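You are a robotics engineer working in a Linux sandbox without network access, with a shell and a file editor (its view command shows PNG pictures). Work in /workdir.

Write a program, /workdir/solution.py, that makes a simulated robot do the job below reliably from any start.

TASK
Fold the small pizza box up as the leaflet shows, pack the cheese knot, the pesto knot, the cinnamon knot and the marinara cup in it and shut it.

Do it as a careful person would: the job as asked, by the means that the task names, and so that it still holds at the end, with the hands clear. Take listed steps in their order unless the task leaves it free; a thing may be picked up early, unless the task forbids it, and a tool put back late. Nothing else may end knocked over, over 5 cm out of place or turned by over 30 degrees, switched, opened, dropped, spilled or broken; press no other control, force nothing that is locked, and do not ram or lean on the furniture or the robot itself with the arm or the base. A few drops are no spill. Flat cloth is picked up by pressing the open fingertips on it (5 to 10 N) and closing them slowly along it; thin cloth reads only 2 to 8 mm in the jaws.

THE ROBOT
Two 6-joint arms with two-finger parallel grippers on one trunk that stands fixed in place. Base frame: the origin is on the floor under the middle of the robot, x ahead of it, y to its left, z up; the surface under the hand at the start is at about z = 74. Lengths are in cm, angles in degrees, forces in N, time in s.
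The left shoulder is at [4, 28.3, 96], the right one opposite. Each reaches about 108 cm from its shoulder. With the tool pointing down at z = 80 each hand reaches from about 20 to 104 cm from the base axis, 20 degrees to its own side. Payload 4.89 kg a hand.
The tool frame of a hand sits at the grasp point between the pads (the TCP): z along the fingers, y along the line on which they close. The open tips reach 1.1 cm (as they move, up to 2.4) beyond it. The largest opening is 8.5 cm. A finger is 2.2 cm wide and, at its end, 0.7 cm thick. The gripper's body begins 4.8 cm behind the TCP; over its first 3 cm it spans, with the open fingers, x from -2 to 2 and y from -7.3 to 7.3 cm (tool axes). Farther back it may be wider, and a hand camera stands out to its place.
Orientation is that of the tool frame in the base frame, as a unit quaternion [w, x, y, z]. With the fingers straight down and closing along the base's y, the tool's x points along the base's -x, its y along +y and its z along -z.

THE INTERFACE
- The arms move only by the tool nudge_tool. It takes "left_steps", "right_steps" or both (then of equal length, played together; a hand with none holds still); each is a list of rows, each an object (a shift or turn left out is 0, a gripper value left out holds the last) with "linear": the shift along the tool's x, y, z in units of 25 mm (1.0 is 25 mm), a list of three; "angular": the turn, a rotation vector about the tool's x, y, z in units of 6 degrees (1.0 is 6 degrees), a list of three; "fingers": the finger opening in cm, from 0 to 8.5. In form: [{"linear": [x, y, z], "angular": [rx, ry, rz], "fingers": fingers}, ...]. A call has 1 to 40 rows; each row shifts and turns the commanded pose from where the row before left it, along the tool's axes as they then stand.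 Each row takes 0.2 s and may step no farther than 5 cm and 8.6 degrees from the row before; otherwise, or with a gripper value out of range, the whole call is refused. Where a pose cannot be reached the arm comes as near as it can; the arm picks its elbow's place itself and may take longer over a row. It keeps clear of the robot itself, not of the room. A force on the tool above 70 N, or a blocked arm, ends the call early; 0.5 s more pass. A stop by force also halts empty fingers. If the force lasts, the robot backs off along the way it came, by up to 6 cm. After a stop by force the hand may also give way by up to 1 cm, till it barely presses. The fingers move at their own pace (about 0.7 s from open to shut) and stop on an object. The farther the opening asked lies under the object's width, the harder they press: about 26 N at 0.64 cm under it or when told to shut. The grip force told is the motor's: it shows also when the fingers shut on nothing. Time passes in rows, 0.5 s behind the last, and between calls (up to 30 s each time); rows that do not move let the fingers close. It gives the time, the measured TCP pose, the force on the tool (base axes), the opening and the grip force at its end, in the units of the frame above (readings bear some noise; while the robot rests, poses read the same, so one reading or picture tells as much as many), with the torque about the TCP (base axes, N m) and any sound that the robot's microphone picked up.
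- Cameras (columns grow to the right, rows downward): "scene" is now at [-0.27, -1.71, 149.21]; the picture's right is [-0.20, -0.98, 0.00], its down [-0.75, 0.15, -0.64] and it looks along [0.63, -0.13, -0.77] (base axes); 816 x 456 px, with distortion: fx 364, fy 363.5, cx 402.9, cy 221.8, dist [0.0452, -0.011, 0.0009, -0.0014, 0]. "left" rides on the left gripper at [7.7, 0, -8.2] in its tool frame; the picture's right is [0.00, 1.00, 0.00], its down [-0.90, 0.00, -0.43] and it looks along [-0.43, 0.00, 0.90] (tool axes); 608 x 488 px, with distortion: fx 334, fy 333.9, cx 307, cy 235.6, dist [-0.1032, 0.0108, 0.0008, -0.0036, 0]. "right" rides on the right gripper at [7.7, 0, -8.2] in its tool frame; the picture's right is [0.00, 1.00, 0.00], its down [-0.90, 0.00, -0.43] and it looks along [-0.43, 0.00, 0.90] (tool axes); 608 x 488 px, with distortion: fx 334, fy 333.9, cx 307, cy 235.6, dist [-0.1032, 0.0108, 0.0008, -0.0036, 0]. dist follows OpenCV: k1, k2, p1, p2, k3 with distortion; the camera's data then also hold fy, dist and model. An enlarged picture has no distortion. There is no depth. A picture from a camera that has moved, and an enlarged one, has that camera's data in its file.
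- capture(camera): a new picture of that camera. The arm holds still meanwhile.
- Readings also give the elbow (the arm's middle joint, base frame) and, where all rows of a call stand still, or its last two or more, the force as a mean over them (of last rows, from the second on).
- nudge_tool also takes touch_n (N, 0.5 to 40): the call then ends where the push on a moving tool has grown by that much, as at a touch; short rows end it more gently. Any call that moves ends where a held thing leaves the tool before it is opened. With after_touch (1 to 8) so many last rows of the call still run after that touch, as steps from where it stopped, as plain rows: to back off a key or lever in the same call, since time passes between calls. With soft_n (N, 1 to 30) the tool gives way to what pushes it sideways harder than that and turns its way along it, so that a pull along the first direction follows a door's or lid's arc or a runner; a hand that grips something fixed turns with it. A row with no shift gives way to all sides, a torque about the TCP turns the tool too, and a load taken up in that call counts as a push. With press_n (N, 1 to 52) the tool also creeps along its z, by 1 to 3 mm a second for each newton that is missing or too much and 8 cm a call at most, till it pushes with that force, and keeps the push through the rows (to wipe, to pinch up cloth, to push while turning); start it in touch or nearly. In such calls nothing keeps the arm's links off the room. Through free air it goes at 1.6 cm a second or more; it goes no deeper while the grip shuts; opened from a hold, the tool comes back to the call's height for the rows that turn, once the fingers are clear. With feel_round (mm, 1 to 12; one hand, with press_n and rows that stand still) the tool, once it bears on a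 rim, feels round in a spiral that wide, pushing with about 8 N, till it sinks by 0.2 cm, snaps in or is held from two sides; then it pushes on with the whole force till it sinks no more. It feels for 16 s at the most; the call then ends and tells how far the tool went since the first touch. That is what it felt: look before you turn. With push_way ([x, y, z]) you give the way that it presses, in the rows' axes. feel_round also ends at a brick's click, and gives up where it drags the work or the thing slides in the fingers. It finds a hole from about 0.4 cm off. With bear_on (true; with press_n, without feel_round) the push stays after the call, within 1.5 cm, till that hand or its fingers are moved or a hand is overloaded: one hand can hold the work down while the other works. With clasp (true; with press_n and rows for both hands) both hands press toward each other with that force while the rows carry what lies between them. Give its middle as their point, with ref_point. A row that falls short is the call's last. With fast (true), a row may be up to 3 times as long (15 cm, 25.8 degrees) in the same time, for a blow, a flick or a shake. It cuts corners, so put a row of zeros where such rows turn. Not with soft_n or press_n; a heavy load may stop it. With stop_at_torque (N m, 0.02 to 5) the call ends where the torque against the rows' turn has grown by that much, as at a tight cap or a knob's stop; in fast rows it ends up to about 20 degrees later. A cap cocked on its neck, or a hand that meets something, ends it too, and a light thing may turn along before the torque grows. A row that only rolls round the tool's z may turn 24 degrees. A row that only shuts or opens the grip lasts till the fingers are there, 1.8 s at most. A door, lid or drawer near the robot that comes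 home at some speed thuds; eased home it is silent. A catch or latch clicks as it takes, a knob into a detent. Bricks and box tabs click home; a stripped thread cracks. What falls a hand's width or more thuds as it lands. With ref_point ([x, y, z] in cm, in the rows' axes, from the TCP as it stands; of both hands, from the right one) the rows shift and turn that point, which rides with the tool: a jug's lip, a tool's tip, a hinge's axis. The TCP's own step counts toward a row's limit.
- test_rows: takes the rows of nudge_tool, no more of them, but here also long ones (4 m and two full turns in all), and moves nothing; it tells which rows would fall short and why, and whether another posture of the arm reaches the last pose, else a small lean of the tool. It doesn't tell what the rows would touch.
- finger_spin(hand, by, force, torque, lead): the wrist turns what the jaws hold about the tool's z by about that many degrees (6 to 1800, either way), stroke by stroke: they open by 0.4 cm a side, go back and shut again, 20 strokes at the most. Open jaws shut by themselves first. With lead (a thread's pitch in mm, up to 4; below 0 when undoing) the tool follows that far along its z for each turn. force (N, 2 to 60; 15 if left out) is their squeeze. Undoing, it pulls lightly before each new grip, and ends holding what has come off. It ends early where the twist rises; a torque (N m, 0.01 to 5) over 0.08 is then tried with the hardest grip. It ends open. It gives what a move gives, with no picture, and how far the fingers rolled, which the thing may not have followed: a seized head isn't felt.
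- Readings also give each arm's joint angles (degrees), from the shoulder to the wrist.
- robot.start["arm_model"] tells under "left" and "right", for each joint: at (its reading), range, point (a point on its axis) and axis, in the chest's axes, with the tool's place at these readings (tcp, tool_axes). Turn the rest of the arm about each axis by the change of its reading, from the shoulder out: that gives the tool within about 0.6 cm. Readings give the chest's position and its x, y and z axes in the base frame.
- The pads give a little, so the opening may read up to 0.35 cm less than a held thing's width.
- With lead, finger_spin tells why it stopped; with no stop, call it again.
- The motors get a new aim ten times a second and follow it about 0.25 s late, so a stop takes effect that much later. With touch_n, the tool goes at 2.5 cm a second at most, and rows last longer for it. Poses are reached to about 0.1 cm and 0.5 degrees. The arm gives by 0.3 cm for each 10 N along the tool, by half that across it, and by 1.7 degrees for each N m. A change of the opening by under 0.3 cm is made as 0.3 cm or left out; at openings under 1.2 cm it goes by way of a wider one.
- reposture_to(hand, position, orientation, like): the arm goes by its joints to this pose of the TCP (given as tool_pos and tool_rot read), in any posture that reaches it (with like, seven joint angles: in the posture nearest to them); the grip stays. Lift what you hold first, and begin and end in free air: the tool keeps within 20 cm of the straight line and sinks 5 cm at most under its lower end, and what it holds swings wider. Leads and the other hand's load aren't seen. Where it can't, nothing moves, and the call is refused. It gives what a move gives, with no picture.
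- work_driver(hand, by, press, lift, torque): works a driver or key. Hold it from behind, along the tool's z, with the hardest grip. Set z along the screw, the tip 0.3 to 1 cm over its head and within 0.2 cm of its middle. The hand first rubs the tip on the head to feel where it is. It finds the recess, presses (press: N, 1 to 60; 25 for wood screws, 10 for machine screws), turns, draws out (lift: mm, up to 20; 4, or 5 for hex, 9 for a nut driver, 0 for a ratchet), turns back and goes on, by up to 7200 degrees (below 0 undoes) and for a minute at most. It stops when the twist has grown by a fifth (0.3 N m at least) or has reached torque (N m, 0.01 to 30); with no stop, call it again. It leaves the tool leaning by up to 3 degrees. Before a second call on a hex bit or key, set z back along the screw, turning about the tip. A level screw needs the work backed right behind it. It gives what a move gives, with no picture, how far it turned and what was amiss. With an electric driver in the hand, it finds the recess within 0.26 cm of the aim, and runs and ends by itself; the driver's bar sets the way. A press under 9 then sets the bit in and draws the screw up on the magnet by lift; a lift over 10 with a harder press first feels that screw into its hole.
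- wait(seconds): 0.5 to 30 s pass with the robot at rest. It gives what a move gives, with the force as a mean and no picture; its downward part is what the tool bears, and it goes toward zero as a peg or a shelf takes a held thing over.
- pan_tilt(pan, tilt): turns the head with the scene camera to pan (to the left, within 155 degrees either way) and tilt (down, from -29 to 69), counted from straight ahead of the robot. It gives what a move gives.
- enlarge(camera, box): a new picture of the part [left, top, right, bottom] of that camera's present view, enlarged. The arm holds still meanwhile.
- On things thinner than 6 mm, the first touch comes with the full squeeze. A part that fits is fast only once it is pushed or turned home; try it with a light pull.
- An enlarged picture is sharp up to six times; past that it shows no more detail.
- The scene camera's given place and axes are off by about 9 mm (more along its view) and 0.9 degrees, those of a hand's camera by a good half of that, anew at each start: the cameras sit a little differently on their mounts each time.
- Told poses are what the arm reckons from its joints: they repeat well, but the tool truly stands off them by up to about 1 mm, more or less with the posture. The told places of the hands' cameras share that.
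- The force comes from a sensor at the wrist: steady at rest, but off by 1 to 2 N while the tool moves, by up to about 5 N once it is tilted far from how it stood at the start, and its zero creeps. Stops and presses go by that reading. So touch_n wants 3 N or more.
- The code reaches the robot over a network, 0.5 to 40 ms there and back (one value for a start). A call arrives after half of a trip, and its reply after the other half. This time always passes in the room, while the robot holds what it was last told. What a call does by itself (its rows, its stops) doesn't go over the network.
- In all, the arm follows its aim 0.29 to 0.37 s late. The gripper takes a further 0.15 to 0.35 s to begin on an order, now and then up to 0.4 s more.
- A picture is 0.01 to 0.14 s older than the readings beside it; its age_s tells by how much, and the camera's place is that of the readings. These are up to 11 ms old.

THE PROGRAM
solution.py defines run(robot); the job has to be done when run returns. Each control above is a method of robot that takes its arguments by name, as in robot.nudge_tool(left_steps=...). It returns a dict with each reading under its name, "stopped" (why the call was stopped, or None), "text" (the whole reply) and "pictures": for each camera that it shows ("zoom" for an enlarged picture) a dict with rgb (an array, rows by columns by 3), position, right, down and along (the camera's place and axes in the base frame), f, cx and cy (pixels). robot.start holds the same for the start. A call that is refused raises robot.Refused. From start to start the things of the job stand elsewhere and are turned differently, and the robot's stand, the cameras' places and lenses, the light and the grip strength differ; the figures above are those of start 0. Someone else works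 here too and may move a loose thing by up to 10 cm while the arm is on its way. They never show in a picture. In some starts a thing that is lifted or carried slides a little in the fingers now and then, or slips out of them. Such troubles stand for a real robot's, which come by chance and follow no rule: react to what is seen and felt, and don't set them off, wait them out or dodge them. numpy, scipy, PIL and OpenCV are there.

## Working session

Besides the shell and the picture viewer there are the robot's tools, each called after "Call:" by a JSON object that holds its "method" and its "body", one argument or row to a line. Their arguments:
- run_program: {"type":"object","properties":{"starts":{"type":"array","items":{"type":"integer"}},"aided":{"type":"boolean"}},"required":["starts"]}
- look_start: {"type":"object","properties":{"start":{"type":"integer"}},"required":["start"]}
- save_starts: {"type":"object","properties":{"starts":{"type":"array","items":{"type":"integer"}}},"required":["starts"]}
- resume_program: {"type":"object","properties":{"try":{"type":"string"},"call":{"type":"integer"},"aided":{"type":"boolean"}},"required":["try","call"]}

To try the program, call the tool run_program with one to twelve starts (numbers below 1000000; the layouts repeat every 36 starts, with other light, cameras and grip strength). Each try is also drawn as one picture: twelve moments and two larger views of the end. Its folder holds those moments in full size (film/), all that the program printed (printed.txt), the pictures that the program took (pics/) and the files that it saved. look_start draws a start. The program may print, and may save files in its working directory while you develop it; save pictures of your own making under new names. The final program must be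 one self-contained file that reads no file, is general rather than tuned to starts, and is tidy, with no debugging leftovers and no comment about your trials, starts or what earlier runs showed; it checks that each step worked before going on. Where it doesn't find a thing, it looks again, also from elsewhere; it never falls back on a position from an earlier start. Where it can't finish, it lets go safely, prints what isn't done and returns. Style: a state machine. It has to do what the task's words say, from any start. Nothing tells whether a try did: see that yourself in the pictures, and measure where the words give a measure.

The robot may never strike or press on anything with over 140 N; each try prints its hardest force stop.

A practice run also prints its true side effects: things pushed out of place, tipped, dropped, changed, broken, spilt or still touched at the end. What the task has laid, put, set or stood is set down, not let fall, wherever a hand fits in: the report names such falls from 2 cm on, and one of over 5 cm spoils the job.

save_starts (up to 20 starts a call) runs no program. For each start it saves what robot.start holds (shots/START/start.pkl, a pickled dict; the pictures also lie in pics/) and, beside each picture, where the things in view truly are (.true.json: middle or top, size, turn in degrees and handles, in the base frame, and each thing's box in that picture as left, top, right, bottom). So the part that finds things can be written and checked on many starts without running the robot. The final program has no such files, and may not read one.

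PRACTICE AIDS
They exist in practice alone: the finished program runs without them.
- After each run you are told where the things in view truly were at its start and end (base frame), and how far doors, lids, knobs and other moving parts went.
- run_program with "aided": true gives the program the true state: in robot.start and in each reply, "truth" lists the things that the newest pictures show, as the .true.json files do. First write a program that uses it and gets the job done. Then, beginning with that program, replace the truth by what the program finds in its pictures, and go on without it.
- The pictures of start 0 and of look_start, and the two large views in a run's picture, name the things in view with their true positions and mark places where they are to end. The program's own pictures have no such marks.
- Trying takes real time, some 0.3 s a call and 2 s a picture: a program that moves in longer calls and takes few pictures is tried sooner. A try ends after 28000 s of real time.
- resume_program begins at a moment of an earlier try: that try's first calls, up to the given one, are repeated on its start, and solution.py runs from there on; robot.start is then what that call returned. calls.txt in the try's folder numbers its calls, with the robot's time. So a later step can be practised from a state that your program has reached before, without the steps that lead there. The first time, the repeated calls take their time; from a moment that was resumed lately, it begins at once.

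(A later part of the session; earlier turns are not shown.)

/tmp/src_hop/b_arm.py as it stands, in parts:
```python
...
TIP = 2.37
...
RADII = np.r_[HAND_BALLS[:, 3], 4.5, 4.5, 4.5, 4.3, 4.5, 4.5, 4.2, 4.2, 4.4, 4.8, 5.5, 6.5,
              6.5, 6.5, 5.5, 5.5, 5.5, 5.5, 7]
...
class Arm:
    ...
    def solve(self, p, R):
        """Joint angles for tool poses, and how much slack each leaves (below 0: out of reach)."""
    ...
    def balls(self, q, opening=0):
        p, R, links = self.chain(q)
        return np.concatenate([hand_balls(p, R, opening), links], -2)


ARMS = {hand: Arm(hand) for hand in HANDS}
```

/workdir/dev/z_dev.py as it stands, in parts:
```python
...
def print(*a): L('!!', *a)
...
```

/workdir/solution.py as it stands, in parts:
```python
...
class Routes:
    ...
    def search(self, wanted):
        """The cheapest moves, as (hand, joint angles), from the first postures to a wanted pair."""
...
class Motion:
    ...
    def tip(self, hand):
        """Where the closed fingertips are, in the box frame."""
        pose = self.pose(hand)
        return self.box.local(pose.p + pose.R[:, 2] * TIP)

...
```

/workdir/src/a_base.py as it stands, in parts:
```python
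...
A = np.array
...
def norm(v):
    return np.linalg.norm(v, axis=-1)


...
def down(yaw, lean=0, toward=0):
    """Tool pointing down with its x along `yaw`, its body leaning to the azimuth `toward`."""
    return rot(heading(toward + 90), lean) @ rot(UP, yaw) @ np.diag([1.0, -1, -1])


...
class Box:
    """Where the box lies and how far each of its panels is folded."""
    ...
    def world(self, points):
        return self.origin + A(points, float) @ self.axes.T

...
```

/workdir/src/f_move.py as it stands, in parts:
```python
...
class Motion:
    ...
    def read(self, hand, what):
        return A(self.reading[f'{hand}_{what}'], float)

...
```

```bash
cd /workdir && sed -n 271,329p runs/051_start102/log.txt | cut -c1-260; for d in runs/050_* runs/051_*; do echo $d $(tail -1 $d/log.txt | grep -o "BW=[0-9]*\|LID=[0-9]*" | tr '\n' ' ') $(grep -B1 "judge flap" $d/log.txt | grep -o "FLAP [0-9/]*" | tr '\n' ' '); done
```

```text
== [264] t=634.6 fold_panel flap box [  37.31  -75.92 -363.16]
  [266] t=639.0 r n17 tip [-3.21 13.45 12.05] F [ 0.95 -0.85 -0.7 ] op 0.0 gf 19.3 | [ 37.2 -75.8  -3. ] WT=93 IW=86 RS=91 RW=93 RBE=95 LS=90 LBE=94
  [267] t=641.0 l n7 tip [ 0.01 39.37 11.95] F [-1.38 -0.38  0.4 ] op 0.0 gf 18.1 | [ 37.2 -75.8  -3. ] WT=93 RS=91 RW=93 RBE=95 LS=90 LBE=94
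 ~ [269] locate err [-0.21  0.05 -1.24] 
  [270] t=646.7 r n4 tip [-0.04 19.04  2.03] F [ 0.51 -1.47 -0.9 ] op 0.0 gf 19.3 | [ 37.2 -75.8  -3. ] IW=86 RS=91 RW=93 RBE=95 LS=90 LBE=94
  [271] t=648.4 r n8 tip [ 0.02 18.99  0.86] F [ 0.47 -0.87 -0.2 ] op 0.0 gf 13.8 stopped in row 6 (right hand): the force on the tool changed by as much as was asked; the commanded pose now lies on the row's line, as far along as t | [ 37.2 -75.8  -3. ] IW=86
  [272] t=650.5 r n7 tip [ 0.   18.96  0.81] F [ 2.55 10.22 41.2 ] op 0.0 gf 14.2 | [ 37.2 -75.8  -3. ] IW=86 RS=91 RW=93 RBE=95 LS=90 LBE=94
  [273] t=655.7 l n4 tip [ 0.01 39.41  0.67] F [-2.01  0.05  0.5 ] op 0.0 gf 18.4 | [ 37.2 -75.9  -3. ] IW=86 RS=91 RW=93 RBE=95 LS=90 LBE=94
  [274] t=657.9 l n3 tip [ 0.02 39.33  0.66] F [-1.99 -0.25  0.  ] op 0.0 gf 18.0 | [ 37.2 -75.9  -3. ] IW=86 RS=91 RW=93 RBE=95 LS=90 LBE=94
  [275] t=659.0 l n2 tip [ 0.01 38.94 -0.01] F [-1.12  0.22 -0.1 ] op 0.0 gf 18.0 | [ 37.2 -75.9  -3. ] IW=86 RS=91 RW=93 RBE=95 LS=90 LBE=94
  [276] t=660.8 l n6 tip [ 0.07 37.93 -0.02] F [-0.84 16.78  4.8 ] op 0.0 gf 13.8 | [ 37.1 -76.3  -4. ] IW=86 RS=91 RW=93 RBE=95 LS=90 LBE=94
  [277] t=662.3 l n4 tip [ 0.11 37.67 -0.02] F [-2.48 23.98  5.  ] op 0.0 gf 14.0 | [ 37.  -76.6  -4. ] IW=86 RS=91 RW=93 RBE=95 LS=90 LBE=94
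  [278] t=665.2 l n11 tip [ 0.15 37.59  2.54] F [-2.59 20.06  9.5 ] op 0.0 gf 14.2 | [ 36.9 -76.6  -4. ] IW=86 FLAP=36 RS=91 RW=93 RBE=95 LS=90 LBE=94
  [279] t=666.6 l n4 tip [-0.06 39.24  0.08] F [-0.69 -0.15 -0.4 ] op 0.0 gf 18.2 | [ 36.9 -76.6  -4. ] IW=86 FLAP=13 RS=91 RW=93 RBE=95 LS=90 LBE=94
  [280] t=667.9 l n3 tip [-0.06 38.27  0.04] F [-4.64 18.01  3.3 ] op 0.0 gf 14.0 | [ 36.9 -76.6  -4. ] IW=86 FLAP=13 RS=91 RW=93 RBE=95 LS=90 LBE=94
  [281] t=676.6 l n40 tip [-3.96 33.77  3.16] F [0.16 3.22 1.5 ] op 0.0 gf 14.0 | [ 37.1 -76.7  -3. ] WT=93 IW=86 FLAP=96 RS=91 RW=93 RBE=95 LS=90 LBE=94
  [282] t=679.3 l n10 tip [-3.96 33.76  3.16] F [-0.04  3.31  1.6 ] op 0.0 gf 14.0 | [ 37.1 -76.7  -3. ] WT=93 IW=86 FLAP=96 RS=91 RW=93 RBE=95 LS=90 LBE=94
  [283] t=681.4 l n7 tip [-4.03 38.91  4.08] F [-0.44 -0.83 -0.1 ] op 0.0 gf 18.4 | [ 37.1 -76.7  -3. ] IW=86 FLAP=54 RS=91 RW=93 RBE=95 LS=90 LBE=94
  [284] t=683.0 l n5 tip [-3.94 38.88 12.11] F [-0.24  0.48 -1.5 ] op 0.0 gf 17.7 | [ 37.1 -76.7  -3. ] IW=86 FLAP=54 RS=91 RW=93 RBE=95 LS=90 LBE=94
  [285] t=684.7 r n5 tip [-0.14 19.53  1.76] F [ 0.29 -1.18 -1.1 ] op 0.0 gf 19.4 | [ 37.1 -76.3  -3. ] IW=86 FLAP=54 RS=91 RW=93 RBE=95 LS=90 LBE=94
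  [286] t=686.6 r n6 tip [-3.18 14.28 12.29] F [ 0.55 -0.66 -1.4 ] op 0.0 gf 19.2 | [ 37.1 -76.3  -3. ] WT=93 IW=86 FLAP=54 RS=91 RW=93 RBE=95 LS=90 LBE=94
  [287] t=690.8 l n17 tip [ 9.02 97.43 37.78] F [-0.04 -0.81 -1.2 ] op 0.0 gf 18.4 | [ 37.1 -76.3  -3. ] WT=93 IW=86 FLAP=54 RS=91 RW=93 RBE=95 LS=90 LBE=94
  [288] t=693.2 r n9 tip [-4.19 22.03 25.52] F [-1.27 -0.49 -1.2 ] op 8.52 gf 0.1 | [ 37.1 -76.3  -3. ] WT=93 IW=86 FLAP=54 RS=91 RW=93 RBE=95 LS=90 LBE=94
 ~ [289] inspect err [ 0.02 -0.12 -0.18] FLAP 53/54
 ~ judge flap NOT OK
== [288] t=693.2 fold_panel flap box [  37.11  -76.42 -363.18]
  [290] t=698.3 l n17 tip [ 1.56 41.15 13.14] F [-1.11  0.14 -1.2 ] op 0.0 gf 17.9 left hand out of reach, approached as far as the arm can: row 16 (row 16: the arm would meet the other arm; short by 2.5 cm and 2.0 degrees) | [ 37.1 -76.3  -3. ] FLAP=54 RS=91 
!! fold panel: an arm fell short of its pose
  [291] t=700.1 r n5 tip [-4.22  6.99 25.67] F [-1.    0.04 -1.3 ] op 8.52 gf 0.1 | [ 37.1 -76.3  -3. ] WT=93 FLAP=54 RW=93 RBE=95 LS=90 LBE=94
 ~ [292] inspect err [ 0.17 -0.13  0.02] FLAP 53/54
== [291] t=700.1 slide_box  box [  37.27  -76.44 -362.98]
  [293] t=704.2 r n13 tip [-9.05 -0.   12.99] F [-0.43  0.58 -0.5 ] op 3.0 gf 0.0 | [ 37.1 -76.3  -3. ] FW=90 WT=93 IW=86 FLAP=54 RS=91 RBE=95 LS=90 LFE=90 LBE=94
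 ~ [294] locate err [-0.06 -0.15 -0.21] 
  [295] t=709.0 r n4 tip [-9.13 -0.07  3.01] F [-0.52  0.27 -0.2 ] op 3.0 gf 0.1 | [ 37.1 -76.3  -3. ] FW=90 WT=93 IW=86 FLAP=54 RS=91 RBE=95 LS=90 LFE=90 LBE=94
  [296] t=711.3 r n4 tip [-9.13 -0.07  3.  ] F [-0.42  0.28 -0.3 ] op 0.28 gf 19.2 | [ 37.1 -76.3  -3. ] FW=90 WT=93 IW=86 FLAP=54 RS=91 RBE=95 LS=90 LFE=90 LBE=94
  [297] t=714.5 r n13 tip [2.53 9.62 3.  ] F [-0.89 -0.15 -0.5 ] op 0.28 gf 19.0 | [ 49.2 -67.3  -3. ] FW=90 WT=93 IW=86 FLAP=54 RBE=95 LS=90 LFE=90 LBE=94
  [298] t=716.4 r n4 tip [-9.19 -0.03  3.  ] F [-0.9  -0.05 -0.8 ] op 3.0 gf 0.0 | [ 49.2 -67.3  -3. ] FW=90 WT=93 IW=86 FLAP=54 RBE=95 LS=90 LFE=90 LBE=94
  [299] t=718.1 r n5 tip [-9.22 -0.01 11.97] F [-0.94  0.65 -1.2 ] op 3.0 gf 0.1 | [ 49.2 -67.3  -3. ] FW=90 WT=93 IW=86 FLAP=54 LS=90 LFE=90 LBE=94
  [300] t=721.5 r n13 tip [-4.21  7.05 25.62] F [-0.97 -0.55 -1.5 ] op 8.52 gf 0.0 | [ 49.2 -67.3  -3. ] WT=93 FLAP=54 RW=93 RBE=95 LS=90 LBE=94
 ~ [301] inspect err [0.22 0.06 0.43] 
== [300] t=721.5 fold_panel flap box [  49.43  -67.25 -362.57]
  [302] t=723.1 l n4 tip [ 0.01 39.37 12.01] F [-1.29 -0.16 -0.6 ] op 0.0 gf 18.4 | [ 49.2 -67.3  -3. ] WT=93 FLAP=54 RW=93 RBE=95 LS=90 LBE=94
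  [303] t=725.0 r n6 tip [-4.2  19.03 12.06] F [-1.38 -0.56 -0.8 ] op 0.0 gf 19.1 | [ 49.2 -67.3  -3. ] FLAP=54 RS=91 RW=93 RBE=95 LS=90 LBE=94
 ~ [305] locate err [ 0.02 -0.11  0.12] 
  [306] t=730.2 r n4 tip [ 0.04 18.96  1.89] F [-0.9   0.05 -0.3 ] op 0.0 gf 18.8 | [ 49.2 -67.3  -3. ] FLAP=54 RS=91 RW=93 RBE=95 LS=90 LBE=94
  [307] t=732.0 r n8 tip [ 0.12 18.99  0.68] F [-0.79 -0.24 -0.2 ] op 0.0 gf 14.0 stopped in row 6 (right hand): the force on the tool changed by as much as was asked; the commanded pose now lies on the row's line, as far along as t | [ 49.3 -67.3  -3. ] FLAP=
  [308] t=734.1 r n7 tip [ 0.07 18.95  0.61] F [ 2.61  5.94 43.7 ] op 0.0 gf 14.0 | [ 49.3 -67.3  -3. ] FLAP=54 RS=91 RW=93 RBE=95 LS=90 LBE=94
  [309] t=740.1 l n4 tip [-0.   39.34  1.01] F [-0.72  0.46 -0.4 ] op 0.0 gf 18.2 | [ 49.2 -67.3  -3. ] FLAP=54 RS=91 RW=93 RBE=95 LS=90 LBE=94
  [310] t=741.4 l n3 tip [-0.03 37.74  0.16] F [-0.31  0.28 -1.4 ] op 0.0 gf 18.1 | [ 49.2 -67.3  -3. ] FLAP=54 RS=91 RW=93 RBE=95 LS=90 LBE=94
  [311] t=750.0 l n40 tip [ 0.03 31.67  2.05] F [-1.57  1.32  2.4 ] op 0.0 gf 14.4 | [ 49.2 -67.3  -3. ] FLAP=146 RS=91 RW=93 RBE=95 LS=90 LBE=94
  [312] t=751.9 l n6 tip [ 0.03 31.67  2.05] F [-1.93  0.5   2.8 ] op 0.0 gf 14.7 | [ 49.2 -67.3  -3. ] FLAP=146 RS=91 RW=93 RBE=95 LS=90 LBE=94
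  [313] t=754.0 l n7 tip [-0.01 36.95  4.04] F [-0.24 -1.11 -0.3 ] op 0.0 gf 18.4 | [ 49.2 -67.3  -3. ] FLAP=85 RS=91 RW=93 RBE=95 LS=90 LBE=94
  [314] t=755.7 l n5 tip [ 0.01 36.96 12.12] F [-0.63  0.57 -2.  ] op 0.0 gf 18.2 | [ 49.2 -67.3  -3. ] FLAP=85 RS=91 RW=93 RBE=95 LS=90 LBE=94
  [315] t=757.1 r n4 tip [-0.15 18.97  1.22] F [-1.19 -0.16 -1.6 ] op 0.0 gf 18.6 | [ 49.1 -67.3  -3. ] FLAP=85 RS=91 RW=93 RBE=95 LS=90 LBE=94
  [316] t=759.0 r n6 tip [-4.28 18.97 12.28] F [-0.99 -0.15 -1.8 ] op 0.0 gf 18.6 | [ 49.1 -67.3  -3. ] FLAP=85 RS=91 RW=93 RBE=95 LS=90 LBE=94
  [317] t=760.8 r n5 tip [-4.09 21.99 25.59] F [-1.19 -0.26 -1.4 ] op 8.52 gf 0.0 | [ 49.1 -67.3  -3. ] FLAP=85 RW=93 RBE=95 LS=90 LBE=94
  [318] t=762.4 l n5 tip [ 0.08 36.85 26.  ] F [-1.   -0.05 -0.9 ] op 0.0 gf 18.5 | [ 49.1 -67.3  -3. ] FLAP=85 RS=91 RW=93 RBE=95 LS=90 LBE=94
 ~ [319] inspect err [ 0.04 -0.13  0.15] FLAP 82/85
 ~ judge flap ok
runs/050_start19 LID=92 FLAP 68/70
runs/050_start20 BW=89 LID=94 FLAP 67/69
runs/050_start21 LID=92 FLAP 70/70
runs/050_start22 BW=89 LID=93 FLAP 67/69
runs/050_start24 LID=92 FLAP 68/69
runs/050_start26 LID=92 FLAP 67/68
runs/050_start27 BW=89 LID=93 FLAP 68/69
runs/050_start28 BW=88 LID=92 FLAP 67/70
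runs/050_start32 BW=89 LID=93 FLAP 70/69
runs/050_start33 BW=89 LID=93 FLAP 67/69
runs/050_start34 LID=93 FLAP 64/69
runs/050_start35 LID=92 FLAP 68/69
runs/051_start101 BW=90 LID=92 FLAP 68/69
runs/051_start102 LID=88 FLAP 53/54 FLAP 82/85
runs/051_start103 LID=92 FLAP 68/70
runs/051_start74 LID=94 FLAP 66/66
runs/051_start75 LID=94 FLAP 69/69
runs/051_start76 LID=92 FLAP 67/70
runs/051_start77 LID=94 FLAP 68/69
runs/051_start79 BW=88 LID=92 FLAP 68/70
runs/051_start81 LID=94 FLAP 67/69
runs/051_start82 LID=93 FLAP 67/70
runs/051_start89 LID=92 FLAP 68/70
runs/051_start95 LID=92 FLAP 67/69
```

```bash
cd /workdir && ls runs/051_start102 | head -20; ls runs/051_start102/film
```

```text
calls.txt
film
film.png
log.txt
looks.pkl
pics
printed.txt
solution.py
state109.pkl
state126.pkl
state135.pkl
state152.pkl
state170.pkl
state192.pkl
state203.pkl
state21.pkl
state240.pkl
state264.pkl
state288.pkl
state291.pkl
00_0s.png
01_37s.png
02_78s.png
03_141s.png
04_206s.png
05_296s.png
06_413s.png
07_573s.png
08_754s.png
09_934s.png
10_1098s.png
11_1268s.png
```

```bash
cd /workdir && grep -A 22 "fold_panel flap" runs/051_start103/log.txt | cut -c1-170 | head -24; grep -A 22 "fold_panel flap" runs/051_start74/log.txt | cut -c1-170 | head -20; sed -n 1,80p src/a_base.py
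```

```text
== [241] t=578.2 fold_panel flap box [ 39.  -64.3   8.1]
  [243] t=586.2 r n36 tip [-0.01 14.75 12.07] F [1.17 0.44 0.6 ] op 0.0 gf 30.6 | [ 39.2 -64.1   8. ] WT=93 RS=90 RBE=92 LS=90 LBE=92
  [244] t=588.9 l n10 tip [ 0.09 39.43 12.06] F [ 0.24 -1.85 -0.5 ] op 0.0 gf 21.8 | [ 39.2 -64.1   8. ] WT=93 RS=90 RBE=92 LS=90 LBE=92
 ~ [246] locate err [-0.17  0.03 -0.01] 
  [247] t=594.1 r n4 tip [-0.06 19.04  1.89] F [0.96 0.37 0.6 ] op 0.0 gf 30.6 | [ 39.2 -64.1   8. ] RS=90 RBE=92 LS=90 LBE=92
  [248] t=595.8 r n8 tip [-0.08 19.02  0.67] F [1.16 0.34 1.  ] op 0.0 gf 27.8 stopped in row 6 (right hand): the force on the tool changed by as much as was asked; the c
  [249] t=597.8 r n7 tip [-0.09 19.02  0.61] F [-3.31 10.97 43.  ] op 0.0 gf 27.7 | [ 39.2 -64.1   8. ] RS=90 RBE=92 LS=90 LBE=92
  [250] t=603.9 l n5 tip [-0.03 39.29  0.58] F [ 0.13 -1.23 -0.2 ] op 0.0 gf 21.6 | [ 39.2 -64.1   8. ] RS=90 RBE=92 LS=90 LBE=92
  [251] t=605.1 l n3 tip [-0.06 39.35  0.62] F [ 0.54 -1.19  0.  ] op 0.0 gf 22.5 | [ 39.2 -64.1   8. ] RS=90 RBE=92 LS=90 LBE=92
  [252] t=606.2 l n2 tip [ 0.07 38.94  0.  ] F [ 0.47 -1.68 -0.5 ] op 0.0 gf 22.3 | [ 39.2 -64.1   8. ] RS=90 RBE=92 LS=90 LBE=92
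  [253] t=608.0 l n6 tip [ 0.04 37.93  0.02] F [ 0.62 18.09  3.2 ] op 0.0 gf 27.7 | [ 39.4 -64.6   8. ] IW=86 RS=90 RBE=92 LS=90 LBE=92
  [254] t=609.2 l n3 tip [ 0.08 37.78  0.02] F [ 1.15 24.78  6.6 ] op 0.0 gf 27.8 | [ 39.5 -64.7   8. ] IW=86 RS=90 RBE=92 LS=90 LBE=92
  [255] t=612.0 l n11 tip [ 0.07 37.57  2.58] F [ 0.43 20.34  9.1 ] op 0.0 gf 28.1 | [ 39.5 -64.8   9. ] FLAP=36 RS=90 RBE=92 LS=90 LBE=92
  [256] t=613.5 l n4 tip [-0.02 39.22  0.18] F [-0.41 -1.46 -0.3 ] op 0.0 gf 22.2 | [ 39.5 -64.8   9. ] FLAP=13 RS=90 RBE=92 LS=90 LBE=92
  [257] t=614.7 l n3 tip [ 0.01 38.26  0.04] F [-0.09 18.79  3.6 ] op 0.0 gf 27.7 | [ 39.5 -64.8   9. ] FLAP=12 RS=90 RBE=92 LS=90 LBE=92
  [258] t=623.3 l n40 tip [ 0.05 32.65  2.77] F [1.54 1.6  1.1 ] op 0.0 gf 27.8 | [ 39.5 -64.8   9. ] FLAP=121 RS=90 RBE=92 LS=90 LBE=92
  [259] t=625.1 l n6 tip [ 0.05 32.65  2.77] F [1.52 1.5  1.  ] op 0.0 gf 27.7 | [ 39.5 -64.8   9. ] FLAP=122 RS=90 RBE=92 LS=90 LBE=92
  [260] t=627.2 l n7 tip [-0.03 37.77  3.72] F [-0.59 -0.62 -1.  ] op 0.0 gf 22.0 | [ 39.5 -64.8   9. ] FLAP=70 RS=90 RBE=92 LS=90 LBE=92
  [261] t=628.8 l n5 tip [-0.05 37.84 12.31] F [ 0.69 -0.8  -0.8 ] op 0.0 gf 21.6 | [ 39.5 -64.8   9. ] FLAP=70 RS=90 RBE=92 LS=90 LBE=92
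  [262] t=630.2 r n4 tip [-0.06 19.47  1.55] F [1.34 0.92 0.3 ] op 0.0 gf 30.1 | [ 39.4 -64.6   9. ] IW=86 FLAP=70 RS=90 RBE=92 LS=90 LBE=92
  [263] t=632.1 r n6 tip [-0.07 15.64 12.15] F [1.24 0.23 0.1 ] op 0.0 gf 30.6 | [ 39.4 -64.6   9. ] WT=93 FLAP=70 RS=90 RBE=92 LS=90 LBE=92
  [264] t=635.6 r n14 tip [ 4.21 22.03 25.57] F [0.61 0.02 0.7 ] op 8.5 gf 0.1 | [ 39.4 -64.6   9. ] WT=93 FLAP=70 RS=90 RBE=92 LS=90 LBE=92
  [265] t=638.4 l n11 tip [ 9.56 66.28 37.52] F [ 0.5  -1.48 -0.5 ] op 0.0 gf 21.8 | [ 39.4 -64.6   9. ] WT=93 FLAP=70 RS=90 RBE=92 LS=90 LBE=92
== [229] t=560.7 fold_panel flap box [  45.69  -61.27 -337.07]
  [231] t=565.0 r n17 tip [ 3.18 13.48 12.08] F [-1.38 -0.18  2.2 ] op 0.0 gf 31.0 | [ 45.8 -61.3  23. ] WT=91 RS=90 RBE=92 LS=90 LBE=93
  [232] t=568.3 l n13 tip [ 0.01 39.33 12.01] F [ 0.96 -1.06 -0.9 ] op 0.0 gf 28.6 | [ 45.8 -61.3  23. ] WT=91 RS=90 RBE=92 LS=90 LBE=93
 ~ [234] locate err [ 0.05 -0.06  0.09] 
  [235] t=573.9 r n4 tip [-0.04 19.02  2.06] F [-1.09 -0.51  1.6 ] op 0.0 gf 31.3 | [ 45.8 -61.3  23. ] IW=88 RS=90 RBE=92 LS=90 LBE=93
  [236] t=575.6 r n8 tip [-0.04 19.01  0.84] F [-0.7  -0.36  3.2 ] op 0.0 gf 29.0 stopped in row 6 (right hand): the force on the tool changed by as much as was asked; th
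  [237] t=577.7 r n7 tip [-0.02 19.02  0.78] F [-11.14   7.79  41.  ] op 0.0 gf 28.5 | [ 45.8 -61.3  23. ] IW=88 RS=90 RBE=92 LS=90 LBE=93
  [238] t=584.0 l n5 tip [ 0.04 39.31  0.51] F [ 1.05 -1.1  -0.3 ] op 0.0 gf 28.6 | [ 45.8 -61.3  23. ] RS=90 RBE=92 LS=90 LBE=93
  [239] t=585.3 l n3 tip [ 0.03 39.3   0.51] F [ 0.67 -0.72 -0.5 ] op 0.0 gf 28.4 | [ 45.8 -61.3  23. ] RS=90 RBE=92 LS=90 LBE=93
  [240] t=586.4 l n2 tip [-0.03 38.99  0.12] F [ 0.15 -0.93 -0.2 ] op 0.0 gf 27.5 | [ 45.8 -61.3  23. ] RS=90 RBE=92 LS=90 LBE=93
  [241] t=588.3 l n6 tip [ 0.   37.99  0.06] F [ 1.58 17.48  4.3 ] op 0.0 gf 29.2 | [ 46.4 -61.6  23. ] RS=90 RBE=92 LS=90 LBE=93
  [242] t=589.8 l n4 tip [-0.01 37.78  0.04] F [ 1.83 23.68  4.7 ] op 0.0 gf 29.4 | [ 46.6 -61.7  24. ] RS=90 RBE=92 LS=90 LBE=93
  [243] t=592.7 l n11 tip [-0.03 37.62  2.47] F [ 1.13 22.02 10.3 ] op 0.0 gf 29.6 | [ 46.7 -61.8  24. ] FLAP=35 RS=90 RBE=92 LS=90 LBE=93
  [244] t=594.2 l n4 tip [ 0.03 39.25  0.25] F [ 0.38 -0.38 -0.2 ] op 0.0 gf 27.8 | [ 46.7 -61.8  24. ] FLAP=12 RS=90 RBE=92 LS=90 LBE=93
  [245] t=595.5 l n3 tip [-0.04 38.24  0.07] F [ 1.17 14.72  2.2 ] op 0.0 gf 29.1 | [ 46.7 -61.8  24. ] FLAP=11 RS=90 RBE=92 LS=90 LBE=93
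  [246] t=604.2 l n40 tip [ 3.97 32.65  2.93] F [-0.61  1.89  2.1 ] op 0.0 gf 29.0 | [ 46.5 -62.1  22. ] FLAP=116 RS=90 RBE=92 LS=90 LBE=93
  [247] t=606.9 l n10 tip [ 3.97 32.65  2.93] F [-0.36  1.46  2.1 ] op 0.0 gf 29.0 | [ 46.5 -62.1  22. ] FLAP=116 RS=90 RBE=92 LS=90 LBE=93
  [248] t=609.0 l n7 tip [ 4.   37.88  3.84] F [ 0.23 -1.51 -0.4 ] op 0.0 gf 28.3 | [ 46.5 -62.1  22. ] FLAP=66 RS=90 RBE=92 LS=90 LBE=93
  [249] t=610.8 l n5 tip [ 4.02 37.89 12.33] F [ 0.78 -0.98 -0.8 ] op 0.0 gf 28.0 | [ 46.5 -62.1  22. ] FLAP=66 RS=90 RBE=92 LS=90 LBE=93
  [250] t=612.5 r n5 tip [ 0.2  19.41  1.82] F [-1.19 -0.25  1.6 ] op 0.0 gf 31.3 | [ 46.2 -61.7  22. ] FLAP=66 RS=90 RBE=92 LS=90 LBE=93
"""Fold a small pizza box, pack three knots and a sauce cup into it and shut it.

Lengths are in cm, angles in degrees, forces in N. The box frame has its origin on the table
under the middle of the box's base, x towards its right side, y towards its lid and z up.
"""
import heapq
import re
from collections import defaultdict, namedtuple
from contextlib import suppress
from functools import lru_cache, partial
from itertools import groupby, product

import cv2
import numpy as np
from scipy import ndimage, sparse
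from scipy.optimize import linear_sum_assignment
from scipy.sparse.csgraph import dijkstra
from scipy.spatial.transform import Rotation

A = np.array
X, Y, UP = np.eye(3)
TABLE = 74.0
HANDS = ('left', 'right')
OTHER = {'left': 'right', 'right': 'left'}


class Trouble(Exception):
    """A step did not work out as it should."""


class Blocked(Trouble):
    """There is no free way for the arms; nothing has moved."""


# ---------------------------------------------------------------------------------- geometry

def sin(degrees):
    return np.sin(np.radians(degrees))


def cos(degrees):
    return np.cos(np.radians(degrees))


def dot(a, b):
    return (a * b).sum(-1)


def norm(v):
    return np.linalg.norm(v, axis=-1)


def unit(v):
    return v / (norm(v)[..., None] + 1e-12)


def wrap(degrees):
    return (degrees + 180) % 360 - 180


def heading(degrees):
    return A([cos(degrees), sin(degrees), 0.0])


def azimuth(v):
    return np.degrees(np.arctan2(v[1], v[0]))


def rot(axis, degrees):
    x, y, z = axis
    cross = A([[0, -z, y], [z, 0, -x], [-y, x, 0]])
    return np.eye(3) + sin(degrees) * cross + (1 - cos(degrees)) * cross @ cross


def angle_between(R0, R1):
    return np.degrees(np.arccos(np.clip((np.trace(R0.T @ R1) - 1) / 2, -1, 1)))


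def down(yaw, lean=0, toward=0):
    """Tool pointing down with its x along `yaw`, its body leaning to the azimuth `toward`."""
```

View /workdir/runs/051_start102/film/11_1268s.png

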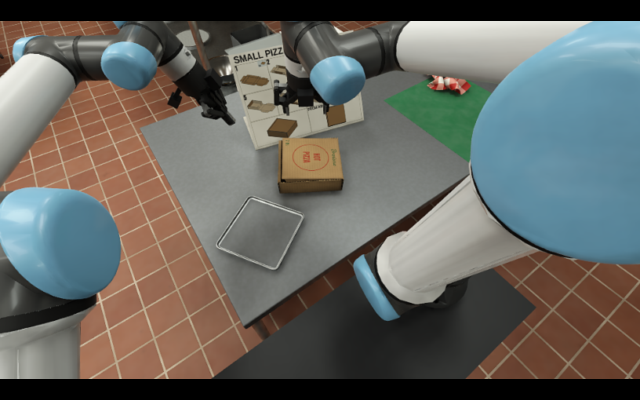

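```bash
cd /workdir && grep -n "^ *28[0-3]\b" runs/051_start102/calls.txt | cut -c1-600; sed -n 284,286p runs/051_start102/log.txt | cut -c1-600; head -3 runs/051_start102/calls.txt | cut -c1-300; grep -n "overfold" -A6 runs/051_start102/solution.py | head -12; cat src/b_arm.py
```

```text
280:280 667.9 s nudge_tool
281:281 676.6 s nudge_tool
282:282 679.3 s nudge_tool
283:283 681.4 s nudge_tool
  [279] t=666.6 l n4 tip [-0.06 39.24  0.08] F [-0.69 -0.15 -0.4 ] op 0.0 gf 18.2 | [ 36.9 -76.6  -4. ] IW=86 FLAP=13 RS=91 RW=93 RBE=95 LS=90 LBE=94
  [280] t=667.9 l n3 tip [-0.06 38.27  0.04] F [-4.64 18.01  3.3 ] op 0.0 gf 14.0 | [ 36.9 -76.6  -4. ] IW=86 FLAP=13 RS=91 RW=93 RBE=95 LS=90 LBE=94
  [281] t=676.6 l n40 tip [-3.96 33.77  3.16] F [0.16 3.22 1.5 ] op 0.0 gf 14.0 | [ 37.1 -76.7  -3. ] WT=93 IW=86 FLAP=96 RS=91 RW=93 RBE=95 LS=90 LBE=94
1 2.0 s nudge_tool
2 2.0 s capture
3 3.7 s nudge_tool
1666:    def overfold(self):
1667-        """How far to bend the present panel so that it springs back to where it should rest."""
1668-        name = self.task.name
1669-        short = REST[name] - self.box.folds[name] if self.box.folds[name] > 40 else 0
1670-        return OVERFOLD[name] + np.clip(short / 0.62, 0, 6 + 20 * (name == 'flap'))
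1671-
1672-    def judge_fold(self, focus):
--
1680:        name, top = self.task.name, self.overfold()
1681-        panel, reach = BLANK[name], width(name)
1682-        hand, way = self.take_stance(44)
1683-        R, out, along = way[0][1], heading(panel.out), heading(panel.out + 90)


# ---------------------------------------------------------------------------------- the arms

TIP = 2.37
HAND_BALLS = A([
    [0, 0, 1.3, 1.1], [0, 0, -0.6, 1.3], [0, 1.2, -2.8, 1.7], [0, -1.2, -2.8, 1.7],
    [0, 3, -5.2, 2], [0, -3, -5.2, 2], [0, 4.3, -7.2, 2.1], [0, -4.3, -7.2, 2.1],
    [0, 0, -8.5, 3.8], [0, 0, -12, 4.3], [8.2, 0, -9.2, 2.2], [5.5, 0, -11, 1.5],
    [-5, 0, -11, 2.2], [0, 0, -16.5, 4.2], [0, 0, -20.5, 4.2], [0, 0, -24, 4.8], [0, 0, -27, 4.5]])
SPREAD = A([0.5, -0.5, 0.42, -0.42, 0.28, -0.28, 0.15, -0.15] + [0] * 9)
RADII = np.r_[HAND_BALLS[:, 3], 4.5, 4.5, 4.5, 4.3, 4.5, 4.5, 4.2, 4.2, 4.4, 4.8, 5.5, 6.5,
              6.5, 6.5, 5.5, 5.5, 5.5, 5.5, 7]


def tip_length(opening):
    """How far the fingertips reach beyond the TCP."""
    return float(np.interp(opening, [2, 3.5, 5, 6.5, 7.5, 8.5], [TIP, 2.28, 2.08, 1.72, 1.42, 1.05]))


def hand_balls(p, R, opening=0):
    centres = HAND_BALLS[:, :3] + np.outer(SPREAD * opening, Y)
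    return p[..., None, :] + centres @ np.swapaxes(R, -1, -2)


def ball_gap(a, b, some=slice(None)):
    """The gap between two arms, each given as its row of balls, of which `some` are looked at."""
    a, b = a[..., some, :], b[..., some, :]
    square = dot(a, a)[..., :, None] + dot(b, b)[..., None, :] - 2 * a @ np.swapaxes(b, -1, -2)
    return (np.sqrt(np.maximum(square, 0)) - RADII[some, None] - RADII[some]).min((-1, -2))


class Arm:
    """Closed-form kinematics of one arm with its elbow up, and its shape as a row of balls."""
    UPPER, FORE, OFFSET, LINK, TOOL = 42.5, 39.2, 13.4, 10.0, 24.2
    LIMITS = A([[-170, 170], [-95, 112], [2, 170], [-66, 273], [20, 160], [-175, 175]])

    def __init__(self, hand):
        self.side = 1 if hand == 'left' else -1
        self.base = A([6.0, 42 * self.side, 96])

    def plane(self, q1):
        c, s = np.cos(q1), np.sin(q1)
        return np.stack([c, -self.side * s, 0 * c], -1), np.stack([-s, -self.side * c, 0 * c], -1)

    def solve(self, p, R):
        """Joint angles for tool poses, and how much slack each leaves (below 0: out of reach)."""
        z = R[..., 2]
        wrist = p - self.TOOL * z - self.base
        radius = np.maximum(norm(wrist[..., :2]), self.OFFSET + 1e-3)
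        q1 = np.arctan2(-self.side * wrist[..., 1], wrist[..., 0]) - np.arcsin(self.OFFSET / radius)
        u, v = self.plane(q1)
        pitch = np.arctan2(dot(z, u), -z[..., 2])
        q5 = np.arccos(np.clip(dot(z, v), -1, 1))
        out = dot(wrist, u) - self.LINK * np.cos(pitch)
        up = wrist[..., 2] - self.LINK * np.sin(pitch)
        span = np.hypot(out, up)
        q3 = np.arccos(np.clip((span ** 2 - self.UPPER ** 2 - self.FORE ** 2)
                               / (2 * self.UPPER * self.FORE), -1, 1))
        q2 = np.arctan2(out, up) - np.arctan2(self.FORE * np.sin(q3),
                                              self.UPPER + self.FORE * np.cos(q3))
        w = u * np.cos(pitch)[..., None] + UP * np.sin(pitch)[..., None]
        q6 = np.arctan2(-self.side * dot(R[..., 1], w), -dot(R[..., 0], w))
        q = np.degrees(np.stack([q1, q2, q3, pitch + q2 + q3, q5, q6], -1))
        within = np.minimum(q - self.LIMITS[:, 0], self.LIMITS[:, 1] - q).min(-1)
        reach = np.min([self.UPPER + self.FORE - span, span - 14.8, radius - 22], 0)
        return q, np.where(reach < 0, reach, np.minimum(reach, within / 3))

    def chain(self, q):
        q1, q2, q3, q4, q5, q6 = np.moveaxis(np.radians(q)[..., None], -2, 0)
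        u, v = self.plane(q1[..., 0])
        elbow = self.base + self.UPPER * (u * np.sin(q2) + UP * np.cos(q2))
        fore = elbow + self.FORE * (u * np.sin(q2 + q3) + UP * np.cos(q2 + q3))
        pitch = q4 - q2 - q3
        w = u * np.cos(pitch) + UP * np.sin(pitch)
        z = (u * np.sin(pitch) - UP * np.cos(pitch)) * np.sin(q5) + v * np.cos(q5)
        x = -w * np.cos(q6) + np.cross(z, w) * np.sin(q6) * self.side
        wrist = fore + self.OFFSET * v + self.LINK * w
        links = [wrist - k * w for k in (5, 10, 13)] + [fore + k * v for k in (6.5, 0, -2)]
        links += [fore + (elbow - fore) * k / 6 for k in range(1, 7)] + [elbow + 7 * v]
        links += [elbow + 13.8 * v + (self.base - elbow) * k / 5 for k in range(6)]
        return wrist + self.TOOL * z, np.stack([x, np.cross(z, x), z], -1), np.stack(links, -2)

    def balls(self, q, opening=0):
        p, R, links = self.chain(q)
        return np.concatenate([hand_balls(p, R, opening), links], -2)


ARMS = {hand: Arm(hand) for hand in HANDS}
```

```bash
cd /workdir && cat dev/ld.py; cat > /tmp/t1.py <<'E'
exec(open('/workdir/dev/ld.py').read())
np.set_printoptions(precision=2,suppress=True,linewidth=200)
box=Box([37.1,-76.6,-3.3])
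def pose(tip,R):
    R=box.axes@R; return box.world(tip)-R[:,2]*TIP,R
for spinl in (0,180):
  for spinr in (0,180):
    pr,Rr=pose(A([0,18.96,.8]),down(240+spinr,30,240))
    qr,sr=ARMS['right'].solve(pr,Rr); br=ARMS['right'].balls(qr)
    for y in (38,33.77,32.65):
        pl,Rl=pose(A([-4,y,3.1]),down(90+spinl))
        ql,sl=ARMS['left'].solve(pl,Rl); bl=ARMS['left'].balls(ql)
        d=norm(bl[:,None]-br)-RADII[:,None]-RADII
        i,j=np.unravel_index(d.argmin(),d.shape)
        print(spinl,spinr,y,'slack',sl.round(1),sr.round(1),'gap',d.min().round(2),i,j,ql,qr)
E
python3 /tmp/t1.py
```

```text
import glob,pickle,json,time,sys,os
from PIL import Image
for f in sorted(glob.glob('/workdir/src/[a-y]_*.py')): exec(compile(open(f).read(),f,'exec'))
np.set_printoptions(precision=2,suppress=True,linewidth=200)
def truth(s):
    T={}
    for c in ['scene','left','right']:
        for t in json.load(open(f'/workdir/shots/{s}/pics/000_{c}.true.json'))['things']: T[t['name']]=t
    return T
def start(s): return pickle.load(open(f'/workdir/shots/{s}/start.pkl','rb'))
def tpose(T): b=T['small pizza box']; return A([*b['centre'][:2],b['yaw']])
def overlay(rgb,view,box,k=2):
    im=cv2.resize(rgb,None,fx=k,fy=k,interpolation=cv2.INTER_CUBIC); e=Edges(box,view)
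    for p,r in zip(e.pixels,e.rim): cv2.circle(im,(int(round((p[0]+.5)*k-.5)),int(round((p[1]+.5)*k-.5))),1,(255,0,0) if r else (0,0,255),-1)
    return im
def sheet(tiles,n,name='m'):
    tiles=list(tiles); tiles+=[tiles[0]*0]*(-len(tiles)%n)
    Image.fromarray(np.vstack([np.hstack(tiles[i:i+n]) for i in range(0,len(tiles),n)])).save(f'/workdir/pics/{name}.png')
def looks(run):
    d=(glob.glob(f"/workdir/runs/{run}") or glob.glob(f"/workdir/runs/{run}*"))[0]; D=pickle.load(open(d+'/looks.pkl','rb'))
    P=[p for p in sorted(glob.glob(d+'/pics/*_left.png')+glob.glob(d+'/pics/*_right.png'),key=lambda p:int(os.path.basename(p).split('_')[0])) if not os.path.basename(p).startswith('000')][-len(D):]
    assert len(P)==len(D),(len(P),len(D))
    for e,p in zip(D,P):
        assert p.endswith(e['hand']+'.png'); e['file']=p; e['run']=os.path.basename(d)
    return D
def picture(e):
    j=json.load(open(e['file'][:-3]+'json')); j=j.get('camera',j) if isinstance(j.get('camera'),dict) else j
    j['rgb']=A(Image.open(e['file']).convert('RGB')); return j
def view(e,cam=None):
    if cam is None: cam=Camera(); vars(cam).update(e['camera'])
    p=picture(e); v=View(p,cam,zip(e['other'],RADII+0.5)); v.rgb=p['rgb']; return v
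def label(im,t):
    im=np.ascontiguousarray(im); cv2.putText(im,t,(4,16),cv2.FONT_HERSHEY_SIMPLEX,0.55,(0,0,0),3); cv2.putText(im,t,(4,16),cv2.FONT_HERSHEY_SIMPLEX,0.55,(255,255,0),1); return im
def job_at(run,k):
    """A Job in the state saved at call k, with the arms where calls.txt / log say"""
    s=pickle.load(open(f'/workdir/runs/{run}/state{k}.pkl','rb'))
    class R: start=s.get('reading') or {h+'_'+w:v for h in HANDS for w,v in (('tool_pos',[50,20*ARMS[h].side,110]),('tool_rot',[0,0,1,0]),('opening',8.5))}
    job=Job(R); job.room.maps=s['maps'].astype(np.float32)/4; job.box=Box(*s['box']); job.places.update(s['places']); job.done,job.locked=s['done'],s['locked']
    return job
def room_picture(job,k=2):
    m=job.room.maps; im=np.zeros(GRID_SIZE+(3,),np.uint8); im[m[...,0]>0]=150; im[m[...,1]<=0]=(200,60,60); im[m[...,2]<=0]=(60,60,200); im[footprint(job.box)]=(200,170,100)
    im=cv2.resize(im,None,fx=k,fy=k,interpolation=cv2.INTER_NEAREST)
    for h,c in zip(HANDS,((0,255,0),(255,255,0))):
        for b,r in zip(job.shape(h),RADII): cv2.circle(im,[int(v) for v in ((b[:2]-GRID_LOW)/CELL*k)[::-1]],int(r/CELL*k),c,1)
    return np.ascontiguousarray(im[::-1,::-1])
0 0 38 slack 6.8 8.5 gap 4.13 17 34 [ 60.98  61.64  46.99 108.62  90.   -32.32] [ -68.58   13.45  144.61  139.62   65.91 -129.25]
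0 0 33.77 slack 2.8 8.5 gap 1.97 18 34 [ 62.45  69.9   30.29 100.19  90.   -30.85] [ -68.58   13.45  144.61  139.62   65.91 -129.25]
0 0 32.65 slack 1.8 8.5 gap 1.55 18 34 [ 62.82  72.96  24.04  97.01  90.   -30.48] [ -68.58   13.45  144.61  139.62   65.91 -129.25]
0 180 38 slack 6.8 8.5 gap 4.13 17 34 [ 60.98  61.64  46.99 108.62  90.   -32.32] [-68.58  13.45 144.61 139.62  65.91  50.75]
0 180 33.77 slack 2.8 8.5 gap 1.97 18 34 [ 62.45  69.9   30.29 100.19  90.   -30.85] [-68.58  13.45 144.61 139.62  65.91  50.75]
0 180 32.65 slack 1.8 8.5 gap 1.55 18 34 [ 62.82  72.96  24.04  97.01  90.   -30.48] [-68.58  13.45 144.61 139.62  65.91  50.75]
180 0 38 slack 6.8 8.5 gap 4.13 17 34 [ 60.98  61.64  46.99 108.62  90.   147.68] [ -68.58   13.45  144.61  139.62   65.91 -129.25]
180 0 33.77 slack 2.8 8.5 gap 1.97 18 34 [ 62.45  69.9   30.29 100.19  90.   149.15] [ -68.58   13.45  144.61  139.62   65.91 -129.25]
180 0 32.65 slack 1.8 8.5 gap 1.55 18 34 [ 62.82  72.96  24.04  97.01  90.   149.52] [ -68.58   13.45  144.61  139.62   65.91 -129.25]
180 180 38 slack 6.8 8.5 gap 4.13 17 34 [ 60.98  61.64  46.99 108.62  90.   147.68] [-68.58  13.45 144.61 139.62  65.91  50.75]
180 180 33.77 slack 2.8 8.5 gap 1.97 18 34 [ 62.45  69.9   30.29 100.19  90.   149.15] [-68.58  13.45 144.61 139.62  65.91  50.75]
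180 180 32.65 slack 1.8 8.5 gap 1.55 18 34 [ 62.82  72.96  24.04  97.01  90.   149.52] [-68.58  13.45 144.61 139.62  65.91  50.75]
```

```bash
cd /workdir && grep -o "^  \[[0-9]*\] t=[0-9.]* . n[0-9]* .*out of reach.\{0,150\}" runs/04[4-9]_*/log.txt runs/05*/log.txt | sed 's/F \[.*\] op.*hand out of reach, approached as far as the arm can//' | cut -c1-220; echo; grep -h "!!" runs/04[6-9]_*/log.txt runs/05*/log.txt | sed 's/row [0-9]*//' | cut -c1-110 | sort | uniq -c | sort -rn; cat dev/mock.py | head -60
```

```text
runs/044_start30/log.txt:  [34] t=65.6 l n21 tip [  2.27 -13.14  12.04] : row 20 (row 20: the arm would meet the other arm; short by 0.4 cm and 1.0 degrees) | [  39.8  -56.8 -170. ] 
runs/045_start29/log.txt:  [68] t=558.4 r n4 tip [ 0.05 -9.88  1.92] : row 1 (row 1: the arm can't take that pose from this posture; short by 0.0 cm and 3.0 degre | [ 79.3 -31.2  22. ] 
runs/046_start6/log.txt:  [192] t=463.5 r n12 tip [ -0.08 -14.52   8.83] : row 11 (row 11: joint 3 at its end (1 is at the shoulder); short by 0.7 cm and 0.0 degrees) | [ 67.4 -10.1  97. ] 
runs/050_start19/log.txt:  [218] t=532.4 r n4 tip [ 0.07 -9.82  1.88] : row 1 (row 1: the arm can't take that pose from this posture; short by 0.0 cm and 4.0 degre | [ 81.2 -35.2  21. ] 
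runs/051_start102/log.txt:  [290] t=698.3 l n17 tip [ 1.56 41.15 13.14] : row 16 (row 16: the arm would meet the other arm; short by 2.5 cm and 2.0 degrees) | [ 37.1 -76.3  -3. ] FLAP=54 R
runs/051_start75/log.txt:  [11] t=13.8 l n9 tip [ 41.96 -44.74  34.71] : row 8 (row 8: the arm would meet the other arm; short by 0.5 cm and 3.0 degrees) | [ 47.9 -57.4 162. ] 

     32 !! slide box: there is no place for the next step
      7 !! there is nothing between the fingers
      6 !! fold panel: stopped in  (right hand): the force on the tool passed its limit at 70 N (the readings are from
      6 !! crease front: the box is not where it was
      4 !! shut: the box is not where it was
      4 !! raise lid: the box is not where it was
      3 !! fold panel: stopped in  (left hand): the force on the tool passed its limit at 70 N (the readings are from 
      2 !! pack: there is nothing between the fingers
      1 !! roll front: something is in the way of the fingers
      1 !! fold panel: an arm fell short of its pose
      1 !! crease front: stopped in  (right hand): the force on the tool passed its limit at 70 N (the readings are fr
      1 !! crease front: an arm fell short of its pose
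      1 !! Not done: shut
      1 !! Not done: right front ear, left front ear, front wall, inner wall, right wing, left wing, flap, lift, raise
      1 !! Not done: marinara cup, shut
      1 !! Not done: front wall, inner wall, right wing, left wing, flap, lift, raise, cheese knot, pesto knot, cinnam
exec(open('/workdir/dev/ld.py').read())
class Refused(Exception): pass
class Robot:
    Refused=Refused
    def __init__(s,st):
        s.p={h:A(st[h+'_tool_pos'],float) for h in HANDS}; s.R={h:down(180) for h in HANDS}; s.op={h:8.5 for h in HANDS}; s.t=0; s.n=0; s.F={h:np.zeros(3) for h in HANDS}; s.gf=0; s.mingap=9; s.start=s.reply()
    def reply(s,stop=None):
        r={'stopped':stop,'text':''}
        for h in HANDS: r.update({h+'_tool_pos':s.p[h],h+'_tool_rot':np.roll(Rotation.from_matrix(s.R[h]).as_quat(),1),h+'_opening':s.op[h],h+'_force':s.F[h],h+'_grasp_force':3})
        return r
    def nudge_tool(s,**k):
        s.n+=1; n=0
        for h in HANDS:
            rows=k.get(h+'_steps',[]); assert len(rows)<=40; n=max(n,len(rows)); p0=s.p[h]
            for r in rows:
                d=A(r['linear'])*2.5; w=A(r['angular'])*6; assert norm(d)<=5 and norm(w)<=8.6,(d,w)
                s.p[h]=s.p[h]+s.R[h]@d; s.R[h]=s.R[h]@Rotation.from_rotvec(w,degrees=True).as_matrix(); s.op[h]=r.get('fingers',s.op[h]); assert 0<=s.op[h]<=8.5
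                q,sl=ARMS[h].solve(s.p[h],s.R[h]); o=OTHER[h]
                g=ball_gap(ARMS[h].balls(q,s.op[h]),ARMS[o].balls(ARMS[o].solve(s.p[o],s.R[o])[0],s.op[o]))
                if sl<0 or g<0: print('   BAD',s.job.task and s.job.task.name,h,'slack %.1f gap %.1f'%(sl,g),s.job.tip(h),[f.name for f in __import__('traceback').extract_stack()][-7:-1])
            if rows and k.get('touch_n')==4: s.p[h]=s.p[h]+1.2*UP; s.t+=2; return s.reply('changed by')
            if rows and s.job.task and s.job.task.name in BLANK:
                nm=s.job.task.name; s.F[h]=s.job.box.axes@heading(BLANK[nm].out if nm in BLANK else -90)*(13 if nm=='front wall' else 26)*(s.job.tip(h)[2]<6 and norm(s.p[h]-p0)>.2 and not k.get("touch_n"))
            if rows and s.op[h]==0 and s.job.task and s.job.task.name=='inner wall' and s.job.tip(h)[2]==3: s.op[h]=1
        s.t+=.5+.2*n*(2.5 if 'touch_n' in k else 1)
        return s.reply()
def inspect(self,names=(),focus=(0,7)):
    v=self.view_of(self.box.world([*focus,0]),38,self.box.pose[2]+A((0,180,30,210,-30,150,60,240,-60,120)))
    if not v: print('   no view')
    return v
def spot(self,view): return True
Sight.picture=lambda s,h:1; Sight.locate=lambda s,*h:None; Sight.inspect=inspect; Job.spot=spot
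_c=Job.choose
def choose(self):
    t0=time.time(); n=_c(self)
    if n: self.log.append(f"{'SLIDE' if n.__name__=='slide_box' else ''.join(w[0] for w in self.task.name.split())}@{self.robot.t:.0f}")
    return n
Job.choose=choose
def judge(self,w): self.done.add(self.task.name); self.locked=(); self.box=self.box.folded(WALLED) if self.task.name=='inner wall' else self.box; return self.choose
Job.judge=judge
_t=Motion.travel
def travel(self,goals,**k):
    try: return _t(self,goals,**k)
    except Trouble:
        pickle.dump((goals,k,self.reading,self.box.pose,self.box.folds,self.room.maps),open('/tmp/fail.pkl','wb')); print('   no way',self.task and self.task.name,list(k)); raise
Motion.travel=travel
def rooms(pat):
    for d in sorted(glob.glob('/workdir/runs/%s*'%pat)):
        if os.path.exists(d+'/room.pkl'): yield d,pickle.load(open(d+'/room.pkl','rb'))[:3]
        elif glob.glob(d+'/state*.pkl'):
            s=pickle.load(open(min(glob.glob(d+'/state*.pkl'),key=lambda p:int(p.split('state')[1][:-4])),'rb')); yield d,(s['maps'].astype(np.float32)/4,s['box'][0],s['places'])
def one(item):
    path,(maps,pose,things)=item; st=start(0)
    for h in HANDS: st[h+'_tool_pos'][2]=115
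    R=Robot(st); J=R.job=Job(R); J.room.maps=maps; J.box=Box(pose); J.places.update(things); J.find_blank=J.choose; J.log=[]; t0=time.time()
    J.run(); print(path[14:],*J.log,'calls',R.n,'cpu %.0f'%(time.time()-t0),flush=True)
import multiprocessing as mp
with mp.Pool(int(os.environ.get('J',os.cpu_count()))) as P: P.map(one,[r for p in sys.argv[1:] for r in rooms(p)],1)
```

```bash
cd /workdir && ls -d runs/04[89]* && tail -40 runs/049_start16/solution.py | head -60 | cut -c1-200; python3 - <<'E'
import re
for l in open('/workdir/runs/049_start16/log.txt'):
    if l.startswith('##') or l.startswith('=='): print('\n'+l.strip()[:80],end=' ')
    m=re.search(r' n(\d+) tip.* op (\S+) gf (\S+)',l)
    if m and float(m[2])<5.4: print(f"{m[2]}:{m[3]}{'L' if 'left the' in l else ''}",end=' ')
E
```

```text
runs/048_start16
runs/049_start16
import time, numpy as np
def run(robot):
    f = open('log.txt', 'w')
    def L(*a): f.write(' '.join(map(str, a)) + '\n'); f.flush()
    h = 'left'; S = dict(t=robot.start['clock']); rng = np.random.default_rng(1)
    def do(rows, **k):
        r = robot.nudge_tool(left_steps=rows, **k); dt = r['clock'] - S['t']; S['t'] = r['clock']
        return f"{dt:.1f}s {r[h+'_opening']}/{r[h+'_grasp_force']} z{r[h+'_tool_pos'][2]} F{r[h+'_force'][2]}" + (' L' if 'left the tool' in (r['stopped'] or '') else ' STOP' if r['stopped'] else '')
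    def dz(d, n=1): return [{'linear': [0, 0, -d / n / 2.5]}] * n
    def knot():
        for t in robot.capture(camera='left')['truth']:
            if t['name'] == 'cheese knot': return t['centre'], t['yaw'], t['size']
    def lift():
        a = do(dz(2, 2) + [{}] * 3); k = knot(); b = do(dz(-2, 4)); L('    lift', a, k, b)
    L(knot())
    for op in (4.5, 4.4, 4.3, 4.2):
        do(dz(3, 1)); do([{'fingers': op}])
        L('wedge', op, [do(dz(-0.5, 2) + [{}] * 2) for k in range(6)]); lift()
        do([{'fingers': 5.6}])
    for op in (4.7, 4.6, 4.55, 4.5, 4.45, 4.4):
        out = []
        for rep in range(14):
            time.sleep(rng.uniform(0, 0.1))
            out.append(do([{'fingers': op}] + [{}] * 2))
            if rep in (0, 13): lift()
            do([{'fingers': 5.6}])
        L('close', op, [o.split(' z')[0] + ' L' * o.endswith(' L') for o in out])
```

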